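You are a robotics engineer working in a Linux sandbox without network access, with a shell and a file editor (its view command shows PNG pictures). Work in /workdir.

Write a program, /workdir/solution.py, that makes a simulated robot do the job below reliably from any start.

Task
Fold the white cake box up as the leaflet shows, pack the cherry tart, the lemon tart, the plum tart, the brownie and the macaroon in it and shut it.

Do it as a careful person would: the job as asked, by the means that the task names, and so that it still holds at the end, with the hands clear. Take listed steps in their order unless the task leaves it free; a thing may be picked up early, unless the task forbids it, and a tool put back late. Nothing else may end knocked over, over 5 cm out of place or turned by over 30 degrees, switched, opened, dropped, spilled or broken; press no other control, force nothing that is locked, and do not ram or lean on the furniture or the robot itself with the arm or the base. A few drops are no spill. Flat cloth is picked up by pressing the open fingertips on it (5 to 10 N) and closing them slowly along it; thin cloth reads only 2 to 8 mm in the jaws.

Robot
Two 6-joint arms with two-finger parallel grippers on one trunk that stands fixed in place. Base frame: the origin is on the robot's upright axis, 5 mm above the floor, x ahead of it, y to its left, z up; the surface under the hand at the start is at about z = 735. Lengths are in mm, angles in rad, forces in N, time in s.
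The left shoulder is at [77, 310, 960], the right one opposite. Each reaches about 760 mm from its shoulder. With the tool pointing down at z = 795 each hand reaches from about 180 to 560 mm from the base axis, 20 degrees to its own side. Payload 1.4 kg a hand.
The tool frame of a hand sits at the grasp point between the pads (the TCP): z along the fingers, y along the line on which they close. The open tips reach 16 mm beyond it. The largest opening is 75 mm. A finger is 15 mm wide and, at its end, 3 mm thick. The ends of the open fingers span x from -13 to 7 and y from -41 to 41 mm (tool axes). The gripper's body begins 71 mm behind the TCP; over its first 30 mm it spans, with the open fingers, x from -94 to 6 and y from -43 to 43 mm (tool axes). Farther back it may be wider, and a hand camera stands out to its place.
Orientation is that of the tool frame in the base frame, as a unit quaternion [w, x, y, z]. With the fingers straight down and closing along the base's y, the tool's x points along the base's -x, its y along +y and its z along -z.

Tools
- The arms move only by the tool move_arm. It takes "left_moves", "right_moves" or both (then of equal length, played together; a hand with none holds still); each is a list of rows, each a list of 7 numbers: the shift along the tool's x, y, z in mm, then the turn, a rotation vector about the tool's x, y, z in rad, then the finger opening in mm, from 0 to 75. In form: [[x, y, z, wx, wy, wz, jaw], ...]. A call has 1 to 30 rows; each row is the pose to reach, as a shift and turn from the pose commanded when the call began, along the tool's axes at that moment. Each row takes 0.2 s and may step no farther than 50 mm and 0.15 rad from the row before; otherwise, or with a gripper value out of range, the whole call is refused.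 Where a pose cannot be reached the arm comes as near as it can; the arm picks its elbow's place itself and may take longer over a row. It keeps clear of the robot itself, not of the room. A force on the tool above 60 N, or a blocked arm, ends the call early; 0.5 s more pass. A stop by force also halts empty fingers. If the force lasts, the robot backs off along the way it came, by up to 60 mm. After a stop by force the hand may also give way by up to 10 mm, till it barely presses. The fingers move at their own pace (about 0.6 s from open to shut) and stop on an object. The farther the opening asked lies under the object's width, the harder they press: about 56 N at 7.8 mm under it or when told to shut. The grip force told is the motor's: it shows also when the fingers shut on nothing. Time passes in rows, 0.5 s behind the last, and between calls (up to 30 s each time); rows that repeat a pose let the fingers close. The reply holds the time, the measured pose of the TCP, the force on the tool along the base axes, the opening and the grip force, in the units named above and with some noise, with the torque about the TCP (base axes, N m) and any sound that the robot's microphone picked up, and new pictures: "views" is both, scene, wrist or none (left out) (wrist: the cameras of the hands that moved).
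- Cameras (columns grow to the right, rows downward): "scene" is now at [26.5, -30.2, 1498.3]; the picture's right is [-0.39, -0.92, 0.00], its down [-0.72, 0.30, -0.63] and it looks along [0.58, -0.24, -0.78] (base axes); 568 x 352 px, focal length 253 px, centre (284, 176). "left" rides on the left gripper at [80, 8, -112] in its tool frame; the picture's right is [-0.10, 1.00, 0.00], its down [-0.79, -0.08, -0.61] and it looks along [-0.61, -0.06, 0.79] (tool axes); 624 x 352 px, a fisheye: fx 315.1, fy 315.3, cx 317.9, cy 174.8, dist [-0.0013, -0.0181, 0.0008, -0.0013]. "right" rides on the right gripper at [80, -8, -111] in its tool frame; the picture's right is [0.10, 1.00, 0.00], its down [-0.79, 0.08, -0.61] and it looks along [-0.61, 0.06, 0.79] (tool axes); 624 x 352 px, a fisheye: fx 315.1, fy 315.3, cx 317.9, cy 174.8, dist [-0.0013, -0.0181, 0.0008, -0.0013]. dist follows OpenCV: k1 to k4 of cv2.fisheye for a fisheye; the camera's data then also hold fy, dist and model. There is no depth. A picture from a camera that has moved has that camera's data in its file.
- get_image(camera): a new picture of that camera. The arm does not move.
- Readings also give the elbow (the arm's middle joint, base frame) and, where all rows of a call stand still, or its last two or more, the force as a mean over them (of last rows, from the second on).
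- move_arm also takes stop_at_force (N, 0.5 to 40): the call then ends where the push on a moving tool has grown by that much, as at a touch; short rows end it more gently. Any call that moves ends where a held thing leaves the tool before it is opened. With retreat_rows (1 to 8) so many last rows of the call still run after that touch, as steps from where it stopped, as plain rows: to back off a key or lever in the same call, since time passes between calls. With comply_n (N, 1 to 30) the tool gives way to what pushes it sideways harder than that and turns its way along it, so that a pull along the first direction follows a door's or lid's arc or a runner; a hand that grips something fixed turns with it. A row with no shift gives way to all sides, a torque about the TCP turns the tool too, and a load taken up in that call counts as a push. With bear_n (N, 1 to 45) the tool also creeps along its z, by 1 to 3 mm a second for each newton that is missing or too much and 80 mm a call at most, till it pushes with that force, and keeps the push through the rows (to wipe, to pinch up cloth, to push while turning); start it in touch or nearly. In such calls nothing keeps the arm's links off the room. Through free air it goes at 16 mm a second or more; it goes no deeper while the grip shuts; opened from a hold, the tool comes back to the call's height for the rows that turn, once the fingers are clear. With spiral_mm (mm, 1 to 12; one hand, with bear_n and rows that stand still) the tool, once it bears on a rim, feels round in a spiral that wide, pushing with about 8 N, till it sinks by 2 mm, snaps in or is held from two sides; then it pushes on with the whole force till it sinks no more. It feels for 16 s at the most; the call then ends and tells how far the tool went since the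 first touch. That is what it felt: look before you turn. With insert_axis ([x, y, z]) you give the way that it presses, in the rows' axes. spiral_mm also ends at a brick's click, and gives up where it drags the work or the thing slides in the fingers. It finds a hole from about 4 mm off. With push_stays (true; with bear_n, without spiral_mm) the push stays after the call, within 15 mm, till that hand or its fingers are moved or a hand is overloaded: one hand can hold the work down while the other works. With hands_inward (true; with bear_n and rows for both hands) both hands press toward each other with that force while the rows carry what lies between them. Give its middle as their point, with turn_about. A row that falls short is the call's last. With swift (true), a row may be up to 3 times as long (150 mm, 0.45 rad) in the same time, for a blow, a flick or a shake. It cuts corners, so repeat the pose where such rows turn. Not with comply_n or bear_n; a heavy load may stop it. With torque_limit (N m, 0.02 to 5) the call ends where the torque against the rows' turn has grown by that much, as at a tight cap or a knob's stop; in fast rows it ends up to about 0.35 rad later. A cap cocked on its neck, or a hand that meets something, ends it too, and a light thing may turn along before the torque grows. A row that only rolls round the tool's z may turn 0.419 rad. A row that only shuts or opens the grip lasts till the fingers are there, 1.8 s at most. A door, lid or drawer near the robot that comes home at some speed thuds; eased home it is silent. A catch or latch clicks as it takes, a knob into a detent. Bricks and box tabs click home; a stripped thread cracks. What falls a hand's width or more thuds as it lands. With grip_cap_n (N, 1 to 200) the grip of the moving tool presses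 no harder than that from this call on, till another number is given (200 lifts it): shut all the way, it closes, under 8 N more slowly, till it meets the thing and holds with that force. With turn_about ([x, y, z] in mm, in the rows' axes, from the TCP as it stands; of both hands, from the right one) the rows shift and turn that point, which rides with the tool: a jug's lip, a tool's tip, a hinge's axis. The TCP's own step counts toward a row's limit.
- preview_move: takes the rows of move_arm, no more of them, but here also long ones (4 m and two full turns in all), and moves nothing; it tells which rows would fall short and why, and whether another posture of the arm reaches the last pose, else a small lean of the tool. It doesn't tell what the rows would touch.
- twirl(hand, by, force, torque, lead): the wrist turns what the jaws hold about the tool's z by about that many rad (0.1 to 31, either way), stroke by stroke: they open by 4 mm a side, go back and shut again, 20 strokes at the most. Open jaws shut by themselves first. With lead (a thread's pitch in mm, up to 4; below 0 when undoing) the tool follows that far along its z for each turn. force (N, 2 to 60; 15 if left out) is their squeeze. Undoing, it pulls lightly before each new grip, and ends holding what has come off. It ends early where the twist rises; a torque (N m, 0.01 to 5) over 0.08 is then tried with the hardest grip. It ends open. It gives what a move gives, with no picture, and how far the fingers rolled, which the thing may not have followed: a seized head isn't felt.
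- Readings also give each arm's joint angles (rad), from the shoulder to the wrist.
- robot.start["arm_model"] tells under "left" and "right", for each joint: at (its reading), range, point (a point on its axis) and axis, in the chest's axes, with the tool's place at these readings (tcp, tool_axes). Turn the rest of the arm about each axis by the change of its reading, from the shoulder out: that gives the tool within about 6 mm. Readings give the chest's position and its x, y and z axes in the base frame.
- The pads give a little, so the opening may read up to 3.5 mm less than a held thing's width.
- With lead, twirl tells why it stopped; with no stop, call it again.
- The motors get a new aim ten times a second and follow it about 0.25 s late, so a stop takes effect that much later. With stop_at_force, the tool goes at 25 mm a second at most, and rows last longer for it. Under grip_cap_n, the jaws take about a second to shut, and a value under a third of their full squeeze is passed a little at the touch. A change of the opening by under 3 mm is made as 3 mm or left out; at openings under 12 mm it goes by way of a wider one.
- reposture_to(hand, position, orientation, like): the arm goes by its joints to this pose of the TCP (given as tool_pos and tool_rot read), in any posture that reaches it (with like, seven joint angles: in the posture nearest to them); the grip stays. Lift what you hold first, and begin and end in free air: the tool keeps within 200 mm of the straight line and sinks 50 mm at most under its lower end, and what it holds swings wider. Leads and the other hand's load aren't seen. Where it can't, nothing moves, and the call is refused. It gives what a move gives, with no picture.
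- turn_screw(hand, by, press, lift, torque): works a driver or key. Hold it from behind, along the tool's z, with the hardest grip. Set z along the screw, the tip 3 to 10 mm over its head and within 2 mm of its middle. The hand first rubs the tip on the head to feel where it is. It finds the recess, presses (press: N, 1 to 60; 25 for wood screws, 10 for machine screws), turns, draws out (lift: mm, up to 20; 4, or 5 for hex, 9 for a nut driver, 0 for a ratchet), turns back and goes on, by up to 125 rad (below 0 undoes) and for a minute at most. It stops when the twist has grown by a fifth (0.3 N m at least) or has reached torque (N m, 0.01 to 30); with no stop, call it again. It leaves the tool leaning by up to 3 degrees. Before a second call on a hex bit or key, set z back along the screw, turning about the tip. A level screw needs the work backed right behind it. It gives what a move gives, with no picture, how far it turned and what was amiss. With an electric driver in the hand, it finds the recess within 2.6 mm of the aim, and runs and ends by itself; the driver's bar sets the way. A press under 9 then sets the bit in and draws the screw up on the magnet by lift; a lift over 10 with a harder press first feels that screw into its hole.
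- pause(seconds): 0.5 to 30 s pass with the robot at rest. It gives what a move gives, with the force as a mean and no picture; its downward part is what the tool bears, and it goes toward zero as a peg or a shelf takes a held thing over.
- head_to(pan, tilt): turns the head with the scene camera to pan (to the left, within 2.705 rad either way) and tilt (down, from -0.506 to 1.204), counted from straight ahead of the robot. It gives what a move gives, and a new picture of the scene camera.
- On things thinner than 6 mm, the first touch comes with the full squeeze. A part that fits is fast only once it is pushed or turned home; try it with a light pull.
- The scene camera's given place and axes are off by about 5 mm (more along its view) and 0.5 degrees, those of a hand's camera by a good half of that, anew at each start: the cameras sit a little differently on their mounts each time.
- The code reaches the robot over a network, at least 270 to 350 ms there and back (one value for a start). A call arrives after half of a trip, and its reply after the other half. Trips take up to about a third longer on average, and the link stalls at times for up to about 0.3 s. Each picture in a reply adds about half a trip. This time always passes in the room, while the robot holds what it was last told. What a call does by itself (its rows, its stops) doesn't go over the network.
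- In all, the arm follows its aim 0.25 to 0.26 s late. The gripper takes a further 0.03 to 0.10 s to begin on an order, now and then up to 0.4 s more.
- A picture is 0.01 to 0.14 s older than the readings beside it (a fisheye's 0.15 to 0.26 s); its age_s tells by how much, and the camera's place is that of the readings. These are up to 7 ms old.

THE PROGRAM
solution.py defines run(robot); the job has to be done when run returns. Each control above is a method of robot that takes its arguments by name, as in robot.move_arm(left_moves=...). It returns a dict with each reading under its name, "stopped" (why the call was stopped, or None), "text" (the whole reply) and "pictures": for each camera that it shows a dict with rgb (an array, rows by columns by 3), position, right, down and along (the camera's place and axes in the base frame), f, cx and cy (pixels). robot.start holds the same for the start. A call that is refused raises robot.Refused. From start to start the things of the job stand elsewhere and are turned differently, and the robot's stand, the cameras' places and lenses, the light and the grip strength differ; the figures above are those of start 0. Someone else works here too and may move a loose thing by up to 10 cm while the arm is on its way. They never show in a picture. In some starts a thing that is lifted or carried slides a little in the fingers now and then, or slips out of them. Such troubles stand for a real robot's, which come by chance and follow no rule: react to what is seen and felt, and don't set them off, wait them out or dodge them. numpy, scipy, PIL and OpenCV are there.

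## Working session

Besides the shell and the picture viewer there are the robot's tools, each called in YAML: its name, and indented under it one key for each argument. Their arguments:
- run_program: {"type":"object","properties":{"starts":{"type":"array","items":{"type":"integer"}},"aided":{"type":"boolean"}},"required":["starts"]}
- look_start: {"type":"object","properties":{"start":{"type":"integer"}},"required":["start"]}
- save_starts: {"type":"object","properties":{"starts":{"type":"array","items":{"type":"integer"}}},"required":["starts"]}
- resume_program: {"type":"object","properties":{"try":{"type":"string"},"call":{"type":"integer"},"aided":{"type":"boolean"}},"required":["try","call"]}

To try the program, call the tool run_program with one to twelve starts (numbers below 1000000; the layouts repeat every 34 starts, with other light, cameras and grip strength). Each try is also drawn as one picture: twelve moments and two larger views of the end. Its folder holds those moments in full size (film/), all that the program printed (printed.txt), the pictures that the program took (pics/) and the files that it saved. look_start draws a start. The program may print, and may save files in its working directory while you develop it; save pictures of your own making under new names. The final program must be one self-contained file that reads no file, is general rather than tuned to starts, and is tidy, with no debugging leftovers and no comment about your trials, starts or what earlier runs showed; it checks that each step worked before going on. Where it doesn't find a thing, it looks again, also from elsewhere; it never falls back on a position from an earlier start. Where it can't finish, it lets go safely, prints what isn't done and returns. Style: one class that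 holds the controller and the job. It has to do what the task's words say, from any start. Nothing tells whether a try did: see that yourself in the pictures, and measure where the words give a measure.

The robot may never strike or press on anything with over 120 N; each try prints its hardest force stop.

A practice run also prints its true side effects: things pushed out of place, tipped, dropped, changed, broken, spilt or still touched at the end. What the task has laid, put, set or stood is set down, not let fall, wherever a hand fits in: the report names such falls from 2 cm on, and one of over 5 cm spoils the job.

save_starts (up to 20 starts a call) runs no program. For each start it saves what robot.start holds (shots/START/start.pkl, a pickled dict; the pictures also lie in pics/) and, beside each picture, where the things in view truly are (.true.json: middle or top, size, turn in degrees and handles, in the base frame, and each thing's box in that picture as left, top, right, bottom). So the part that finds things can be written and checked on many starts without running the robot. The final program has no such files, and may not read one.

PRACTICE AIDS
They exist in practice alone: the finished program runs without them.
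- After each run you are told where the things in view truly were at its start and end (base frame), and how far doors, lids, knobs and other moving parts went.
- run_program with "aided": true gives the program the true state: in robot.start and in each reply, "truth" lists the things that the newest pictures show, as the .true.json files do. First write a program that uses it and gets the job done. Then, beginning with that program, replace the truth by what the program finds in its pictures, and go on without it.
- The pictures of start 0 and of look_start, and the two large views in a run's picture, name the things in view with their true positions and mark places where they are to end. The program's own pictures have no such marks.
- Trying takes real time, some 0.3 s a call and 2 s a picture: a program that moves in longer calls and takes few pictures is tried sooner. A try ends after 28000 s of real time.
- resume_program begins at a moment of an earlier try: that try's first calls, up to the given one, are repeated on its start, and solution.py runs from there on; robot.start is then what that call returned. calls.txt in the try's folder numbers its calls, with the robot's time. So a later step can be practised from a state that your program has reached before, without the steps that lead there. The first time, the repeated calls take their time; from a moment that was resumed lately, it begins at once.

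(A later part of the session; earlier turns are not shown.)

```bash
cd /workdir; cat > dev/an7.py <<'P'
import sys; sys.path.insert(0,'/workdir/dev')
from ov import *
import re
for run in runs(sys.argv[1]):
    L=load(run); out=[]; txt=open(f'/workdir/runs/{run}/notes.txt').read()
    for m in re.finditer(r'(\d+) +catch t(\S+) .*\n(?:.*!!.*\n)* *(\d+) +bend (\w+)',txt):
        n=int(m[1]); name=m[4]; s,r,e=at(L,n); h='left' if 'left_moves' in e['args'] else 'right'
        if name not in s.truth or s.truth[name]['now']>3: continue
        F=S.inverse(s.crease(name)); T=F@s.tool(h); t,r2,_=at(L,int(m[3])); T2=F@t.tool(h)
        tl=lambda T: np.degrees(np.arctan2(T[1,2],-T[2,2]))
        d=F[:3,:3]@(np.array(t.truth['white cake box']['centre'])-s.truth['white cake box']['centre'])
        out.append(f"{h[0]}{name[-1]}{abs(np.degrees(np.arcsin(T[0,2]))):.0f} {m[2]}:{tl(T):.1f} M{(F[:3,:3]@r[h+'_moment'])[0]*10:.0f} w{r[h+'_gripper_width']:.0f} s{-d[1]:.0f} ={t.truth[name]['now']:.0f}")
    print(run[-2:],' | '.join(out))
P
python3 dev/an7.py '100_start*'
```

```text
19 rR0 -2.5:-2.0 M-6 w65 s107 =18 | rR0 -2.5:-1.8 M-4 w65 s110 =20 | rL0 -2.5:-4.2 M-3 w68 s144 =9 | rL0 -3.2:-4.3 M-5 w64 s145 =9 | rL0 -3.9:-4.5 M-4 w60 s143 =10
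23 rR21 -2.5:-1.3 M-1 w63 s8 =43 | rp1 -2.5:-2.1 M-4 w74 s-0 =0 | rp1 -3.2:-2.2 M-4 w72 s-0 =1 | rp1 -3.9:-2.2 M-3 w74 s-0 =1 | rp1 -2.5:-2.4 M-7 w67 s-0 =7
27 lR10 -2.5:-2.0 M-6 w66 s39 =0 | lR9 -0.8:-2.5 M1 w58 s21 =1 | lR10 -3.2:-2.1 M-6 w61 s31 =1 | lR10 -0.8:-2.2 M-1 w58 s27 =1 | lR19 0.4:-2.7 M-5 w60 s16 =1 | lR19 -2.5:-2.0 M-4 w62 s32 =0 | lR20 -3.9:-2.2 M-7 w61 s54 =1 | lR20 -3.9:-2.0 M-6 w60 s61 =0 | lR20 -3.9:-2.0 M-5 w60 s65 =0 | lR20 -3.9:-1.9 M-7 w61 s77 =0 | lR19 -2.5:-1.7 M-8 w60 s73 =0 | lR19 -0.1:-3.0 M1 w58 s46 =0 | lR19 -2.5:-1.7 M-8 w61 s93 =0 | lR20 -3.2:-1.8 M-7 w61 s84 =0
29 rR2 -2.5:-1.5 M-7 w66 s4 =23 | rL2 -2.5:-4.1 M-4 w66 s17 =1 | rL1 -3.2:-4.4 M-4 w65 s23 =0 | rL1 -3.9:-4.6 M-5 w60 s25 =0 | rL0 -2.5:-4.1 M-10 w67 s19 =0 | rL1 -3.2:-4.3 M-6 w61 s22 =0 | rL1 -3.2:-4.2 M-6 w62 s22 =0 | rL2 -2.7:-4.1 M-5 w60 s17 =0 | rL0 -2.5:-4.2 M-8 w61 s21 =0
30 lR20 -2.5:-1.3 M-6 w65 s7 =45 | rL11 -2.5:-4.3 M-7 w67 s14 =0 | rL9 -3.2:-4.7 M-6 w66 s14 =0 | rL8 -3.9:-5.0 M-4 w62 s15 =0 | rL10 -2.5:-4.5 M-8 w66 s16 =0 | rL1 -3.2:-4.1 M-7 w68 s13 =3
31 lL10 -2.5:-3.9 M-6 w65 s5 =0 | lL9 -3.2:-4.1 M-10 w63 s5 =0 | lL9 -3.9:-4.4 M-10 w63 s9 =0 | lL10 -2.5:-4.0 M-8 w60 s10 =0 | lL1 -3.2:-3.8 M-6 w64 s4 =3 | lL1 -3.9:-4.0 M-6 w62 s16 =9 | rR20 -2.5:-1.9 M-11 w62 s4 =0 | rR21 -3.2:-2.5 M-6 w59 s4 =6 | lp10 -2.5:-1.9 M-4 w66 s-0 =25
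```

```bash
cd /workdir; cat > dev/e_l0.py <<'P'
def trial(s,name,st,share,cap,P=30,draw=0,tilt=-3,inset=27,wait=5,speed=45,close=11):
    h=st.hand; s.loosen(**{name:(0,.1)}); fr=s.crease(name); F=inverse(fr)
    def at(t,jaw,z=0,P=0,sh=0,f=0):
        w=s.fingertip(fr,st,(-inset-2.5,CARD+z),t,75,(-f,-P),-40)._replace(jaw=jaw)
        return w._replace(push=w.push+np.r_[0,0,0,np.cross(fr[:3,1]*72*sh,-P*UP)])
    def T(): T=F@s.tool(h); return np.degrees(np.arctan2(T[1,2],-T[2,2]))
    W=inset+s.profile(name)[0]
    r=s.move(**{h:[at(0,75,10),at(tilt,75,5),at(tilt,75,-1)._replace(speed=30),at(tilt,75,0,P,share,draw),at(tilt,75,0,P,share,draw),at(tilt,W-close,0,P,share,draw)]},hold=wait,grip=cap)
    o=f"{T():.1f}M{int((F[:3,:3]@r[h+'_moment']*10).round()[0])}w{r[h+'_gripper_width']:.0f}g{r[h+'_grasp_force']:.0f}"
    r=s.move(**{h:[at(tilt+1,W-close-3,0,P,share/2,draw/2),at(0,W-close-3,0,P),at(4,W-close-6,0,P)]},hold=0,views='wrist',speed=speed)
    o+=f"={s.truth[name]['now']:.0f}" if s.tt[name]==s.ncall else '?'
    o+=f"g{r[h+'_grasp_force']:.0f}" if r[h+'_grasp_force']>2 else ''
    n=len(s.lines); s.see(s.move(**{h:[at(3,75,0,P)]*3+[at(0,75,0,8),at(0,75,3),at(0,75,60)]},hold=2,grip=200,views='wrist')); s.lines=s.lines[:n]
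    d=(F@s.crease(name))[1,3]
    return o+(f'd{d:.0f}' if abs(d)>4 else '')
P
cat dev/e_l0.py > dev/e_x.py; cat >> dev/e_x.py <<'P'
def exp(s):
    for st in (Stance('left',-1,25,12),):
      for share in (.3,.6,.9,0):
        s.say(st.pitch,share,*[trial(s,'sideR',st,share,cap) for cap in (8,14,22,14)])
P
dev/mk.sh dev/e_x.py runs/100_start27 8
```

```text
(no output)
```

resume_program:
  try: "100_start27"
  call: 8
  aided: true

```text
start 27: the program ran to its end; ended at 250 s after 48 calls; force stops 0; side effects: none; picture: runs/101_start27/film.png
truly, at the start (base frame, mm): white cake box middle [490.0, 3.0, 751.0], turned -142.0 degrees; cherry tart middle [563.0, 430.0, 773.0], turned 101.0 degrees; white cake box inside top [491.0, 2.0, 753.0], turned -142.0 degrees; lemon tart middle [577.0, 351.0, 773.0], turned 138.0 degrees; plum tart middle [591.0, 273.0, 773.0], turned 175.0 degrees; brownie middle [496.0, 381.0, 774.0], turned 109.0 degrees; macaroon middle [512.0, 293.0, 774.0], turned 101.0 degrees; white cake box right front ear middle [331.0, 16.0, 751.0], turned to -0.0 degrees (shut 90.0, open 0.0); white cake box right side middle [398.0, -69.0, 751.0], turned to -0.0 degrees (shut 90.0, open 0.0); white cake box wall top middle [409.0, 106.0, 751.0], turned to 0.0 degrees (shut 90.0, open 0.0); white cake box inner wall middle [395.0, 125.0, 751.0], turned to 0.0 degrees (shut 90.0, open 0.0); white cake box front wall middle [424.0, 87.0, 751.0], turned to -0.1 degrees (shut 90.0, open 0.0); white cake box right back ear middle [464.0, -153.0, 751.0], turned to 0.0 degrees (shut 90.0, open 0.0); cooling board middle [541.0, 344.0, 756.0], turned -169.0 degrees; white cake box left front ear middle [515.0, 161.0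, 751.0], turned to -0.0 degrees (shut 90.0, open 0.0); white cake box back wall middle [556.0, -81.0, 751.0], turned to -0.0 degrees (shut 90.0, open 0.0)
truly, at the end (base frame, mm): white cake box middle [466.0, 2.0, 751.0], turned -143.0 degrees; cherry tart middle [563.0, 430.0, 773.0], turned 101.0 degrees; white cake box inside top [467.0, 1.0, 753.0], turned -143.0 degrees; brownie middle [496.0, 381.0, 774.0], turned 109.0 degrees; white cake box right side middle [373.0, -69.0, 751.0], turned to 0.0 degrees (shut 90.0, open 0.0); white cake box right front ear middle [307.0, 18.0, 751.0], turned to 0.1 degrees (shut 90.0, open 0.0); white cake box front wall middle [401.0, 88.0, 751.0], turned to 0.1 degrees (shut 90.0, open 0.0); white cake box right back ear middle [438.0, -153.0, 751.0], turned to 0.1 degrees (shut 90.0, open 0.0); white cake box wall top middle [387.0, 107.0, 751.0], turned to -0.0 degrees (shut 90.0, open 0.0); white cake box inner wall middle [372.0, 125.0, 751.0], turned to -0.0 degrees (shut 90.0, open 0.0); white cake box back wall middle [531.0, -83.0, 751.0], turned to -0.0 degrees (shut 90.0, open 0.0); white cake box left side middle [559.0, 74.0, 751.0], turned to 0.0 degrees (shut 90.0, open 0.0); white cake box left front ear middle [493.0, 160.0, 751.0], turned to 0.0 degrees (shut 90.0, open 0.0); white cake box right lid wing middle [510.0, -231.0, 751.0], turned to 0.0 degrees (shut 90.0, open 0.0); white cake box lid middle [593.0, -164.0, 751.0], turned to 0.0 degrees (shut 90.0, open 0.0); white cake box left back ear middle [624.0, -11.0, 751.0], turned to 0.0 degrees (shut 90.0, open 0.0)
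truly, parts that move: white cake box right front ear turns from 90 (shut) to 0 (open) degrees: -0 at the start, -0 to 0.1 on the way, 0.1 at the end; white cake box right side turns from 90 (shut) to 0 (open) degrees: -0 at the start, -0 to 12 on the way, 0 at the end; white cake box wall top turns from 90 (shut) to 0 (open) degrees: 0 at the start, 0 to 0 on the way, -0 at the end; white cake box inner wall turns from 90 (shut) to 0 (open) degrees: 0 at the start, 0 to 0 on the way, -0 at the end; white cake box front wall turns from 90 (shut) to 0 (open) degrees: -0.1 at the start, -0.1 to 0.1 on the way, 0.1 at the end; white cake box right back ear turns from 90 (shut) to 0 (open) degrees: 0 at the start, 0 to 0.1 on the way, 0.1 at the end; white cake box left front ear turns from 90 (shut) to 0 (open) degrees: -0 at the start, -0 to -0 on the way, 0 at the end; white cake box back wall turns from 90 (shut) to 0 (open) degrees: -0 at the start, -0 to -0 on the way, -0 at the end
```

```bash
cd /workdir; cat runs/101_start27/notes.txt
```

```text
 20 12 0.3 -1.4M-8w66g7=9g5 -1.5M-6w69g10=8g14 -1.6M-8w64g20=10g20 -1.4M-7w68g13=9g10
 32 12 0.6 -2.0M2w68g6=9g10 -2.2M-1w61g9=10g13 -2.2M0w58g8=11g18 -2.0M0w61g9=11g13
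 44 12 0.9 -2.8M5w58g3=11g10 -2.8M5w58g3=11g11 -2.8M5w56g4=12g20 -2.7M4w58g5=12g14
 56 12 0 -1.3M-12w70g5=8g11 -1.4M-13w67g13=8g11 -1.4M-13w66g19=9g20 -1.3M-13w68g9=9g13
 56 END t 250 cpu 3
```

```bash
cd /workdir; cat >> dev/e_l0.py <<'P'
def above(s,name,st):
    s.calibrate(st.hand); s.park(OTHER[st.hand]); s.hover(st.hand,lambda:s.astride(s.crease(name),st,27,0,75,58))
P
cat dev/e_l0.py > dev/e_x.py; cat >> dev/e_x.py <<'P'
def exp(s):
    for st in (Stance('left',1,-25,12),):
      above(s,'sideL',st)
      for share in (.3,.6,.9,0):
        s.say(st.pitch,share,*[trial(s,'sideL',st,share,cap) for cap in (8,14,22)])
P
dev/mk.sh dev/e_x.py runs/100_start31 7
```

```text
(no output)
```

resume_program:
  try: "100_start31"
  call: 7
  aided: true

```text
start 31: the program ran to its end; ended at 205 s after 37 calls; force stops 0; side effects: none; picture: runs/102_start31/film.png
truly, at the start (base frame, mm): white cake box middle [410.0, -6.0, 733.0], turned -164.0 degrees; cherry tart middle [317.0, 404.0, 754.0], turned 107.0 degrees; white cake box inside top [411.0, -7.0, 734.0], turned -164.0 degrees; lemon tart middle [339.0, 327.0, 754.0], turned 144.0 degrees; plum tart middle [361.0, 250.0, 754.0], turned -179.0 degrees; brownie middle [255.0, 349.0, 755.0], turned 115.0 degrees; macaroon middle [280.0, 262.0, 756.0], turned 107.0 degrees; white cake box right front ear middle [268.0, 67.0, 733.0], turned to 0.0 degrees (shut 90.0, open 0.0); white cake box right side middle [297.0, -38.0, 733.0], turned to 0.0 degrees (shut 90.0, open 0.0); white cake box front wall middle [381.0, 97.0, 733.0], turned to -0.0 degrees (shut 90.0, open 0.0); white cake box wall top middle [374.0, 120.0, 733.0], turned to -0.0 degrees (shut 90.0, open 0.0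); white cake box inner wall middle [368.0, 143.0, 733.0], turned to 0.0 degrees (shut 90.0, open 0.0); white cake box right back ear middle [327.0, -140.0, 733.0], turned to 0.0 degrees (shut 90.0, open 0.0); cooling board middle [304.0, 316.0, 737.0], turned -163.0 degrees; white cake box back wall middle [440.0, -109.0, 733.0], turned to -0.0 degrees (shut 90.0, open 0.0); white cake box left front ear middle [493.0, 131.0, 733.0], turned to 0.0 degrees (shut 90.0, open 0.0)
truly, at the end (base frame, mm): white cake box middle [435.0, 6.0, 733.0], turned -166.0 degrees; cherry tart middle [317.0, 404.0, 754.0], turned 107.0 degrees; white cake box inside top [435.0, 5.0, 734.0], turned -166.0 degrees; lemon tart middle [339.0, 327.0, 754.0], turned 144.0 degrees; plum tart middle [361.0, 250.0, 754.0], turned -179.0 degrees; brownie middle [255.0, 349.0, 755.0], turned 115.0 degrees; macaroon middle [280.0, 262.0, 756.0], turned 107.0 degrees; white cake box left side middle [549.0, 35.0, 733.0], turned to 0.0 degrees (shut 90.0, open 0.0); white cake box left front ear middle [522.0, 141.0, 733.0], turned to 0.1 degrees (shut 90.0, open 0.0); white cake box front wall middle [409.0, 110.0, 733.0], turned to 0.1 degrees (shut 90.0, open 0.0); white cake box left back ear middle [574.0, -68.0, 733.0], turned to 0.1 degrees (shut 90.0, open 0.0); white cake box wall top middle [403.0, 133.0, 733.0], turned to -0.0 degrees (shut 90.0, open 0.0); white cake box inner wall middle [397.0, 156.0, 733.0], turned to -0.0 degrees (shut 90.0, open 0.0); white cake box back wall middle [461.0, -98.0, 733.0], turned to 0.0 degrees (shut 90.0, open 0.0); box leaflet middle [756.0, 157.0, 864.0], turned -89.0 degrees; white cake box right side middle [321.0, -22.0, 733.0], turned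 to 0.0 degrees (shut 90.0, open 0.0)
truly, parts that move: white cake box right front ear turns from 90 (shut) to 0 (open) degrees: 0 at the start, 0 to 0 on the way, 0 at the end; white cake box right side turns from 90 (shut) to 0 (open) degrees: 0 at the start, 0 to 0 on the way, 0 at the end; white cake box front wall turns from 90 (shut) to 0 (open) degrees: -0 at the start, -0 to 0.1 on the way, 0.1 at the end; white cake box wall top turns from 90 (shut) to 0 (open) degrees: -0 at the start, -0 to -0 on the way, -0 at the end; white cake box inner wall turns from 90 (shut) to 0 (open) degrees: 0 at the start, 0 to 0 on the way, -0 at the end; white cake box right back ear turns from 90 (shut) to 0 (open) degrees: 0 at the start, 0 to 0 on the way, 0 at the end; white cake box back wall turns from 90 (shut) to 0 (open) degrees: -0 at the start, -0 to -0 on the way, 0 at the end; white cake box left front ear turns from 90 (shut) to 0 (open) degrees: 0 at the start, 0 to 0.1 on the way, 0.1 at the end
```

```bash
cd /workdir; cat runs/102_start31/notes.txt; sed -i "s/Stance('left',1,-25,12),/Stance('right',1,50,0),/" dev/e_x.py; dev/mk.sh dev/e_x.py runs/100_start29 23
```

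```text
  8   see 0.99   ERR box[ 4.2  9.1 -0.4] 1.0 t0
 17 12 0.3 -3.0M-4w73g5=0 -3.2M-5w67g14=10g11 -3.5M-7w60g13=10g19
 26 12 0.6 -4.0M-1w66g9=10g6 -3.8M-3w68g12=10g8 -4.1M-5w58g11=11g21
 35 12 0.9 -4.3M2w63g6=11g19 -4.3M1w62g9=11g13 -4.5M4w58g6=10g21
 44 12 0 -3.1M-7w69g7=8g4 -2.9M-10w70g12=8g10 -3.1M-12w69g20=9g22d6
 44 END t 205 cpu 3
```

resume_program:
  try: "100_start29"
  call: 23
  aided: true

```text
start 29: the program ran to its end; ended at 207 s after 22 calls; force stops 0; side effects: none; picture: runs/103_start29/film.png
truly, at the start (base frame, mm): white cake box middle [478.0, -219.0, 743.0], turned 169.0 degrees; cherry tart middle [523.0, 82.0, 765.0], turned -128.0 degrees; white cake box inside top [478.0, -220.0, 745.0], turned 169.0 degrees; lemon tart middle [573.0, 145.0, 765.0], turned -91.0 degrees; plum tart middle [623.0, 207.0, 765.0], turned -54.0 degrees; brownie middle [604.0, 63.0, 766.0], turned -120.0 degrees; macaroon middle [660.0, 134.0, 766.0], turned -128.0 degrees; white cake box right front ear middle [383.0, -90.0, 743.0], turned to 0.0 degrees (shut 90.0, open 0.0); white cake box right side middle [363.0, -197.0, 743.0], turned to 0.0 degrees (shut 90.0, open 0.0); white cake box right back ear middle [344.0, -302.0, 743.0], turned to 0.0 degrees (shut 90.0, open 0.0); white cake box front wall middle [498.0, -113.0, 743.0], turned to -0.0 degrees (shut 90.0, open 0.0); white cake box wall top middle [502.0, -90.0, 743.0], turned to -0.0 degrees (shut 90.0, open 0.0); white cake box inner wall middle [507.0, -67.0, 743.0], turned to 0.0 degrees (shut 90.0, open 0.0); white cake box back wall middle [458.0, -324.0, 743.0], turned to -0.0 degrees (shut 90.0, open 0.0); white cake box right lid wing middle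 [333.0, -407.0, 743.0], turned to 0.0 degrees (shut 90.0, open 0.0); white cake box left front ear middle [613.0, -133.0, 743.0], turned to 0.0 degrees (shut 90.0, open 0.0)
truly, at the end (base frame, mm): white cake box middle [497.0, -223.0, 743.0], turned 169.0 degrees; cherry tart middle [523.0, 82.0, 765.0], turned -128.0 degrees; white cake box inside top [497.0, -224.0, 745.0], turned 169.0 degrees; lemon tart middle [573.0, 145.0, 765.0], turned -91.0 degrees; plum tart middle [623.0, 207.0, 765.0], turned -54.0 degrees; brownie middle [604.0, 63.0, 766.0], turned -120.0 degrees; macaroon middle [660.0, 134.0, 766.0], turned -128.0 degrees; white cake box left side middle [612.0, -246.0, 743.0], turned to 0.0 degrees (shut 90.0, open 0.0); white cake box left back ear middle [591.0, -350.0, 743.0], turned to 0.1 degrees (shut 90.0, open 0.0); white cake box back wall middle [476.0, -328.0, 743.0], turned to 0.0 degrees (shut 90.0, open 0.0); box leaflet middle [769.0, -275.0, 874.0], turned -82.0 degrees; white cake box left front ear middle [633.0, -139.0, 743.0], turned to 0.0 degrees (shut 90.0, open 0.0); white cake box left lid wing middle [561.0, -452.0, 743.0], turned to 0.0 degrees (shut 90.0, open 0.0); white cake box front wall middle [518.0, -117.0, 743.0], turned to 0.1 degrees (shut 90.0, open 0.0); white cake box lid middle [456.0, -428.0, 743.0], turned to -0.0 degrees (shut 90.0, open 0.0); white cake box right side middle [400.0, -203.0, 764.0], turned to 81.9 degrees (shut 90.0, open 0.0)
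truly, parts that move: white cake box right front ear turns from 90 (shut) to 0 (open) degrees: 0 at the start, -15.6 to 0.5 on the way, -1.2 at the end; white cake box right side turns from 90 (shut) to 0 (open) degrees: 0 at the start, 0 to 141.5 on the way, 81.9 at the end; white cake box right back ear turns from 90 (shut) to 0 (open) degrees: 0 at the start, -15.6 to 0.5 on the way, -1.2 at the end; white cake box front wall turns from 90 (shut) to 0 (open) degrees: -0 at the start, -0 to 0.1 on the way, 0.1 at the end; white cake box wall top turns from 90 (shut) to 0 (open) degrees: -0 at the start, -0 to -0 on the way, -0 at the end; white cake box inner wall turns from 90 (shut) to 0 (open) degrees: 0 at the start, 0 to 0 on the way, -0 at the end; white cake box back wall turns from 90 (shut) to 0 (open) degrees: -0 at the start, -0 to 0.1 on the way, 0 at the end; white cake box right lid wing turns from 90 (shut) to 0 (open) degrees: 0 at the start, 0 to 0 on the way, 0 at the end
```

```bash
cd /workdir; cat runs/103_start29/notes.txt
```

```text
 33 0 0.3 -3.5M-9w64g7=0 -3.5M-9w65g13=12g11 -3.6M-8w63g18=12g18
 42 0 0.6 -4.0M-5w63g9=11g7 -4.0M-3w64g16=11g14 -4.2M0w64g17=11g18
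 45 EXC Trouble('the right arm cannot reach a pose') ['trial:2097', 'move:438', 'aims:423']
 45 END t 207 cpu 2
```

```bash
cd /workdir; cat > dev/an8.py <<'P'
import sys; sys.path.insert(0,'/workdir/dev')
from ov import *
import re
for pat in sys.argv[1:]:
  for run in runs(pat):
    txt=open(f'/workdir/runs/{run}/notes.txt').read(); ms=list(re.finditer(r'(\d+) +bend top plan (\d+) jaw (\d+) w (\d+) g (\S+)',txt))
    if not ms: continue
    L=load(run); out=[]
    for m in ms:
        n=int(m[1]); s,r,e=at(L,n); k=n+1
        while 'see' not in at(L,k)[2]: k+=1
        t,_,_=at(L,k); f=lambda s:f"{s.truth['top']['now']:.0f}+{s.truth['inner']['now']:.0f}"
        out.append(f"g{float(m[5]):.0f} {f(s)}>{f(t)}")
    print(run.replace('start',''),' | '.join(out))
P
python3 dev/an8.py '068*' '086*' '090*' '100*'
```

```text
068_25 g11 37+16>14+1 | g10 50+16>22+2 | g8 62+15>29+3 | g0 87+14>40+4 | g0 130+10>71+4
068_26 g10 38+15>14+1 | g10 52+16>22+2 | g9 66+15>27+3 | g0 84+15>38+4 | g0 118+10>65+4
068_28 g12 38+15>14+0 | g11 54+15>24+1 | g9 69+14>30+2 | g0 85+14>41+3 | g0 123+10>67+3
086_19 g0 1+0>1+0 | g20 7+42>1+16 | g11 4+71>1+33 | g0 7+94>0+39 | g1 11+136>1+75
086_23 g18 5+55>3+24 | g6 5+85>3+41 | g0 12+134>3+74
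086_30 g14 8+49>2+21 | g5 6+78>2+38 | g0 12+130>2+72
086_32 g10 13+42>5+17 | g3 15+64>5+31 | g0 18+89>4+38 | g0 15+130>6+72
090_19 g11 37+14>14+-1 | g12 49+14>21+-1 | g11 59+12>27+-0 | g8 68+9>32+0 | g1 86+12>42+1 | g0 120+7>66+1
090_23 g13 38+16>14+0 | g12 52+15>23+2 | g10 65+15>29+3 | g0 84+15>40+4
090_29 g6 32+14>12+0 | g7 45+14>19+1 | g7 57+13>26+2 | g0 82+14>39+3 | g0 126+9>69+3
090_31 g0 0+-0>0+-0 | g8 36+14>13+0 | g7 47+13>21+1 | g6 58+13>27+1 | g0 81+14>34+2 | g0 122+9>68+3
100_23 g0 0+-0>0+-0 | g0 1+0>1+0 | g0 1+0>1+0 | g15 7+54>3+23 | g0 8+84>2+39 | g0 13+135>4+75
100_31 g8 25+27>7+8 | g6 25+38>8+14 | g5 23+57>10+26 | g0 28+117>13+65
```

```bash
cd /workdir; f() { W=200 dev/nt.sh $1 $2 $3 | grep tab | sed -E 's/\[[0-9.]+, -?[0-9.]+, [0-9.]+\] //; s/, [^ ]+, [^ ]+, [^ ]+, [^ ]+\] ([0-9]+) tab/] \1 tab/' ; }; f 100_23 118 131; f 100_31 174 188; f 086_30 100 112; grep -c click runs/086_*/notes.txt
```

```text
123 [[-40, 40], [5, -3]] -43 F [-1. 14. 21.] w 60.3 g 3.4 [92, 10, 83] 0 tab -41.9/45.3
124 [[-40, 37], [5, -5]] -42 F [1. 11. 22.] w 59.1 g 0.1 [92, 9, 90] 0 tab -43.2/41.6
125 [[-21, -5], [8, -14]] -17 F [4. -2. 32.] w 28.1 g 30.1 [89, 37, 114] 0 tab -62.2/12.1
127 [[-23, 8], [2, 0]] -17 F [0. 0. 13.] w 23.9 g 3.7 [90, 31, 125] 6 tab -66.0/10.3
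130 [[-22, 14], [11, 12]] -3 F [-1. 2. 0.] w 31.1 g 54.6 [90, 4, 135] 7 tab -58.4/18.0
178 [[-44, 39], [1, -4]] -43 F [1. 5. 17.] w 59.0 g 0.0 [88, 18, 84] 0 tab -44.8/41.9
179 [[-44, 38], [1, -4]] -43 F [0. 5. 18.] w 58.9 g 0.0 [91, 19, 82] 0 tab -42.8/41.0
180 [[-32, 4], [3, -9]] -19 F [-0. 7. 31.] w 35.4 g 27.9 [89, 28, 108] 0 tab -54.8/19.4
181 [[-49, 44], [-3, 1]] -43 F [-1. 13. 11.] w 60.4 g 0.1 [91, 21, 79] 0 tab -42.5/41.6
182 [[-24, -6], [2, -14]] -18 F [5. -2. 30.] w 25.3 g 26.1 [89, 41, 114] 0 tab -64.4/10.5
184 [[-26, 6], [-3, -2]] -18 F [2. -2. 11.] w 21.4 g 2.6 [90, 36, 124] 0 tab -68.6/8.7
187 [[-24, 9], [12, 7]] -2 F [0. -0. 0.] w 33.4 g 53.6 [86, 7, 124] 0 tab -55.8/23.8
103 [[29, 94], [64, 42]] -56 F [3. -1. -1.] w 60.0 g 0.1 [88, 2, 73] 0 tab -48.4/62.3
104 [[-48, 40], [-3, -2]] -43 F [2. 6. 18.] w 59.5 g 0.0 [90, 5, 95] 0 tab -44.6/41.9
105 [[-48, 40], [-3, -2]] -43 F [2. 6. 18.] w 59.3 g 0.1 [90, 5, 96] 0 tab -44.9/41.6
106 [[-36, 9], [-1, -4]] -21 F [1. 6. 32.] w 35.5 g 29.9 [89, 25, 111] 0 tab -54.8/19.6
107 [[-50, 43], [-4, 1]] -43 F [1. 11. 12.] w 60.2 g 0.6 [92, 16, 83] 0 tab -41.9/41.3
runs/086_start19/notes.txt:0
runs/086_start23/notes.txt:0
runs/086_start29/notes.txt:0
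runs/086_start30/notes.txt:1
runs/086_start31/notes.txt:0
runs/086_start32/notes.txt:0
```

```bash
cd /workdir; for r in 068_start25 086_start19 090_start19; do sed -n '/def bend(self/,/return reached/p' runs/$r/solution.py | grep 'grip' | cut -c1-170; done
```

```text
        self.move(**{hand: ways}, speed=45, hold=8 if through else 1, grip=19 if flat else 13)
        grip = max(19., -.63 * ways[-1].push[2]) if flat else 13
        self.move(**{hand: ways}, speed=45, hold=8 if through else 1, grip=float(grip))
            path, at, _ = plan(self.reading[hand + '_gripper_width'])
        self.move(**{hand: ways}, speed=45, hold=8 if through else 1, grip=13 * firmness)
```

```bash
cd /workdir; python3 - <<'P'
s=open('dev/p4_fold.py').read()
a=s.index('    def astride('); b=s.index('    @staticmethod\n    def stances')
s=s[:a]+'''    def astride(self, frame, stance, inset, tilt, jaw, height=0., press=0., share=0.):
        """The inner fingertip on the card inside a crease, the outer one beyond it, where it bears a share of the press."""
        way = self.fingertip(frame, stance, (-inset - 2.5, CARD + height), tilt, jaw, (0, -press), -jaw / 2 - 2.5)
        return way._replace(push=way.push - np.r_[0, 0, 0, share * press * jaw * frame[:3, 0]])

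'''+s[b:]
s=s.replace("""            ways = [self.astride(frame, stance, 22, -4, 75, press=PRESS), at(TILT, 18, press=PRESS),
                    at(TILT, 60, press=PRESS, draw=DRAW * (name != 'front')), at(0, 75, 75)]
""","""            ways = [self.astride(frame, stance, 22, -4, 75, press=PRESS, share=SHARE), at(TILT, 18, press=PRESS),
                    at(TILT, 60, press=PRESS), at(0, 75, 75)]
""")
a=s.index('    def catch_edge('); b=s.index('    def unbend(')
s=s[:a]+'''    def bend(self, name, stance, target, misses=0):
        """One stroke on a flap, which stays held. Returns the angle planned and the maker of the waypoints.

        A low flap is lifted by friction on its edge, so the outer fingertip bears on the table while the jaws close.
        The top of the front wall is pinched gently, or the crease next to it would bend in its stead.
        """
        def plan():
            length, start, extent, height = self.profile(name)
            inset = min(48. if name == 'front' else 36., 68 - extent)
            path = self.stroke(length, inset, max(0., start), target + start - self.angle(name))
            at = partial(self.astride, self.crease(name), stance, inset)
            return path, at, at(0, 75, max(height + 20, 58))

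        hand, low = stance.hand, name != 'front' and self.angle(name) < (FLAT if name == 'top' else 18)
        if np.linalg.norm(gap(self.goal[hand].pose, plan()[2].pose) * [1, 1, .3, 100, 100, 100]) > 25:
            self.hover(hand, lambda: plan()[2])
        path, at, above = plan()
        tilt, width, share = -3. * low, path[0][1], low * (SHARE + (0, .2, -.15)[misses % 3])
        firm = low and name != 'top' and self.off_trunk(hand, at(tilt, 75, press=PRESS + 6, share=share)) > 2
        pressing = partial(at, press=PRESS + 6 * firm)
        ways = [above, at(tilt, 75, 5), at(tilt, 75, -1)._replace(speed=30), pressing(tilt, 75, share=share)]
        ways = [way._replace(speed=way.speed or 100) for way in ways]
        if low:
            ways += [ways[-1], *[ways[-1]._replace(jaw=width - 11)] * 10, pressing(-2, 75, share=share / 2)._replace(jaw=width - 14),
                     pressing(0, 72)._replace(jaw=width - 14)]
        else:
            ways += [pressing(0, width)._replace(jaw=width - 9)] * 5
        _, last_jaw, last_angle = path[-1]
        reached = last_angle - path[0][2] + self.angle(name)
        through = reached > target - 3
        for step, jaw, angle in path[1:]:
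            pinch = jaw - (15 if low else 9) * (angle < last_angle - 5 or not through)
            ways.append(pressing(step, jaw)._replace(jaw=float(np.clip(pinch, last_jaw * through, 75))))
        self.move(**{hand: ways}, speed=45, hold=8 if through else 1, grip=(8 if name == 'top' else 13 + 3 * low) * 1.1 ** min(misses, 4))
        return reached, at

'''+s[b:]
s=s.replace("""                self.move(**{hand: [at(13, tilt, 0, press) for tilt, press in rocking]}, speed=45, hold=1)""","""                ways = [at(13, tilt, 0, press) for tilt, press in rocking]
                self.move(**{hand: [way for way in ways if self.solve(hand, way.pose, leeway=.1) is not None]}, speed=45, hold=1)""")
open('dev/p4_fold.py','w').write(s)
s=open('dev/p0_head.py').read()
s=s.replace("""# A stroke presses this hard (N), draws with this share of that and rolls this far. A crease keeps the share SET of what
# it was bent beyond FLEX.""","""# A stroke presses this hard (N), at first with this share on the outer finger, and rolls this far. A crease keeps the share
# SET of what it was bent beyond FLEX.""").replace("PRESS, DRAW, TILT, SET, FLEX, FLAT, STEEP = 24., .24,","PRESS, SHARE, TILT, SET, FLEX, FLAT, STEEP = 24., .6,")
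open('dev/p0_head.py','w').write(s)
s=open('dev/dbg.py').read()
a=s.index('    def catch_edge('); b=s.index('    def find_fingertips')
open('dev/dbg.py','w').write(s[:a]+s[b:])
P
cat dev/e_l0.py > dev/e_x.py; cat >> dev/e_x.py <<'P'
def exp(s):
    st=Stance('right',1,25,0); above(s,'wingR',st)
    for share in (.45,.75):
        s.say(st.pitch,share,*[trial(s,'wingR',st,share,cap,P,inset=35) for cap,P in ((8,24),(16,24),(16,30))])
    steps=CakeBoxPacker.steps(s)
    for i in (9,10,11): steps[i].do(s.make_room(steps[i:]))
P
dev/mk.sh dev/e_x.py runs/090_start29 155; python3 - <<'P'
import pickle,sys
L=pickle.load(open('runs/100_start31/log.pkl','rb'))
for name,r,e in L:
    if e and e.get('n',0) in (157,158,159,160,161): print(e['n'],e['tag'][-20:],[k for k in e['args'] if 'moves' in k],r['left_tool_pos'],r['right_tool_pos'],r['left_ft_force'],r['right_ft_force'],(r['stopped'] or '')[:50])
P
```

```text
157 ouble_wall/roll_down ['left_moves'] [451.4, 8.5, 763.8] [358.8, 5.1, 749.8] [-3.0, 12.8, 11.8] [-2.3, 0.9, 25.1] 
158 ouble_wall/roll_down ['left_moves'] [449.2, 15.1, 752.3] [363.0, 17.3, 760.1] [-1.1, 1.2, 1.9] [0.4, 1.0, 2.7] stopped in row 20 (left hand): the held thing left
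159 ouble_wall/roll_down ['left_moves', 'right_moves'] [445.2, 16.0, 738.9] [362.5, 5.2, 752.3] [-2.9, 5.3, 33.4] [-1.5, 3.3, 23.9] 
160 ouble_wall/roll_down ['left_moves', 'right_moves'] [449.3, 15.5, 749.3] [362.4, 19.5, 820.9] [3.9, 0.5, 15.3] [0.4, -0.5, -2.9] 
161 _wall/roll_down/park ['right_moves'] [449.3, 15.5, 749.3] [362.8, 19.7, 822.5] [3.9, -0.6, 14.6] [1.0, -0.8, -2.0] 
```

resume_program:
  try: "090_start29"
  call: 155
  aided: true

```text
start 29: the program ran to its end; ended at 811 s after 34 calls; force stops 0; side effects: none; picture: runs/104_start29/film.png
truly, at the start (base frame, mm): white cake box middle [478.0, -219.0, 743.0], turned 169.0 degrees; cherry tart middle [523.0, 82.0, 765.0], turned -128.0 degrees; white cake box inside top [478.0, -220.0, 745.0], turned 169.0 degrees; lemon tart middle [573.0, 145.0, 765.0], turned -91.0 degrees; plum tart middle [623.0, 207.0, 765.0], turned -54.0 degrees; brownie middle [604.0, 63.0, 766.0], turned -120.0 degrees; macaroon middle [660.0, 134.0, 766.0], turned -128.0 degrees; white cake box right front ear middle [383.0, -90.0, 743.0], turned to 0.0 degrees (shut 90.0, open 0.0); white cake box right side middle [363.0, -197.0, 743.0], turned to 0.0 degrees (shut 90.0, open 0.0); white cake box right back ear middle [344.0, -302.0, 743.0], turned to 0.0 degrees (shut 90.0, open 0.0); white cake box front wall middle [498.0, -113.0, 743.0], turned to -0.0 degrees (shut 90.0, open 0.0); white cake box wall top middle [502.0, -90.0, 743.0], turned to -0.0 degrees (shut 90.0, open 0.0); white cake box inner wall middle [507.0, -67.0, 743.0], turned to 0.0 degrees (shut 90.0, open 0.0); white cake box back wall middle [458.0, -324.0, 743.0], turned to -0.0 degrees (shut 90.0, open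 0.0); white cake box right lid wing middle [333.0, -407.0, 743.0], turned to 0.0 degrees (shut 90.0, open 0.0); white cake box left front ear middle [613.0, -133.0, 743.0], turned to 0.0 degrees (shut 90.0, open 0.0)
truly, at the end (base frame, mm): white cake box middle [454.0, -215.0, 743.0], turned 168.0 degrees; cherry tart middle [523.0, 82.0, 765.0], turned -128.0 degrees; white cake box inside top [454.0, -217.0, 745.0], turned 168.0 degrees; lemon tart middle [573.0, 145.0, 765.0], turned -91.0 degrees; plum tart middle [623.0, 207.0, 765.0], turned -54.0 degrees; brownie middle [604.0, 63.0, 766.0], turned -120.0 degrees; macaroon middle [660.0, 134.0, 766.0], turned -128.0 degrees; white cake box right lid wing middle [305.0, -400.0, 743.0], turned to 0.2 degrees (shut 90.0, open 0.0); white cake box lid middle [411.0, -420.0, 743.0], turned to 0.0 degrees (shut 90.0, open 0.0); white cake box right back ear middle [365.0, -282.0, 764.0], turned to 87.6 degrees (shut 90.0, open 0.0); white cake box lid flap middle [391.0, -515.0, 743.0], turned to 0.1 degrees (shut 90.0, open 0.0); white cake box back wall middle [432.0, -320.0, 743.0], turned to -0.0 degrees (shut 90.0, open 0.0); white cake box left lid wing middle [516.0, -445.0, 743.0], turned to 0.0 degrees (shut 90.0, open 0.0); white cake box left back ear middle [509.0, -313.0, 764.0], turned to 87.1 degrees (shut 90.0, open 0.0); white cake box right side middle [359.0, -195.0, 764.0], turned to 88.4 degrees (shut 90.0, open 0.0); white cake box left side middle [549.0, -235.0, 764.0], turned to 88.4 degrees (shut 90.0, open 0.0)
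truly, parts that move: white cake box right front ear turns from 90 (shut) to 0 (open) degrees: 0 at the start, -13.2 to 147.1 on the way, 89.5 at the end; white cake box right side turns from 90 (shut) to 0 (open) degrees: 0 at the start, 0 to 140.4 on the way, 88.4 at the end; white cake box right back ear turns from 90 (shut) to 0 (open) degrees: 0 at the start, -13.2 to 172 on the way, 87.6 at the end; white cake box front wall turns from 90 (shut) to 0 (open) degrees: -0 at the start, -0.1 to 89.9 on the way, 89.3 at the end; white cake box wall top turns from 90 (shut) to 0 (open) degrees: -0 at the start, -0.1 to 126.4 on the way, 80.8 at the end; white cake box inner wall turns from 90 (shut) to 0 (open) degrees: 0 at the start, -0.1 to 109.1 on the way, 98.1 at the end; white cake box back wall turns from 90 (shut) to 0 (open) degrees: -0 at the start, -1.4 to 0.4 on the way, -0 at the end; white cake box right lid wing turns from 90 (shut) to 0 (open) degrees: 0 at the start, 0 to 14.6 on the way, 0.2 at the end
```

```bash
cd /workdir; dev/nt.sh 104_29
```

```text
167 0 0.45 -0.7M-4w64g5=1 -1.1M-2w63g14=15g11 -0.4M-3w63g12=0d6
176 0 0.75 -1.4M-1w67g6=0 -1.7M0w61g14=14g11 -1.0M-2w61g14=0d4
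176 FOLD THE RIGHT WING IN r+1/0/0 room 37 cpu 0
179 bend wingR plan 75 jaw 39 w 40 g 0.1
180 see 0.74 wingR=-0 moved [-3.4 1.5 -0.1] 
182 bend wingR plan 75 jaw 39 w 36 g 0.1
183 see 0.74 wingR=-0 moved [-3.7 0.1 -0.3] 
185 bend wingR plan 75 jaw 39 w 40 g 0.0
186 see 0.77 wingR=-0 moved [-4.4 0.3 -0.4] 
188 bend wingR plan 75 jaw 39 w 38 g 0.0
189 see 0.76 wingR=1 moved [-3.6 0.5 -0.2] 
189 EXC Trouble('a flap springs back too far') ['fold_flap:1165']
189 END t 810 cpu 7
```

```bash
cd /workdir && ls dev | head -80 && wc -l dev/p*.py && cat dev/mk.sh
```

```text
an1.py
an2.py
an3.py
an4.py
an5.py
an6.py
an7.py
an8.py
an_arms.py
base0.py
bx.py
cam.py
dbg.py
e_ear.py
e_l0.py
e_part.py
e_roll.py
e_x.py
earsim.py
exp.py
exp1.py
exp_arms.py
exp_click.py
exp_horn.py
exp_lift.py
exp_lift2.py
exp_pack.py
exp_roll.py
exp_shut.py
exp_stroke.py
exp_stroke2.py
exp_tuck.py
fake.py
fk.sh
fl.py
jt.py
kin.py
lib.py
logs.py
lp.py
mk.sh
mont.py
nt.sh
old
old_p1.txt
ortho.py
ov.py
p0_head.py
p1_arm.py
p2_see.py
p3_survey.py
p4_fold.py
p5_plan.py
p6_pack.py
p7_shut.py
p8_job.py
part.sh
pd.py
pd2.py
pd3.py
reach.py
sm.sh
st_bend.py
st_first.py
t_drag.py
t_first.py
t_pack.py
t_roll.py
t_roll2.py
t_see.py
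t_shut.py
tab.py
tab2.py
tips.py
tr.py
vis.py
zoom.py
   306 dev/p0_head.py
   319 dev/p1_arm.py
   284 dev/p2_see.py
    98 dev/p3_survey.py
   423 dev/p4_fold.py
   164 dev/p5_plan.py
   206 dev/p6_pack.py
   109 dev/p7_shut.py
    66 dev/p8_job.py
    20 dev/pd.py
    43 dev/pd2.py
    17 dev/pd3.py
  2055 total
#!/bin/bash
# mk.sh [expfile] [run folder, call number to resume after]
cd /workdir; cat dev/p[0-9]*_*.py dev/dbg.py > dev/lib.py; cat dev/lib.py ${1:-dev/exp.py} > solution.py
if [ -n "$2" ]; then python3 - "$2" "$3" >> solution.py <<'P'
import sys,pickle,base64,zlib
L=pickle.load(open(sys.argv[1]+'/log.pkl','rb')); e=[e for _,_,e in L if e and e['n']==int(sys.argv[2])+1][0]
print('STATE=%r'%base64.b64encode(zlib.compress(pickle.dumps(e['pre']))))
P
fi
python3 -c "import solution"
```

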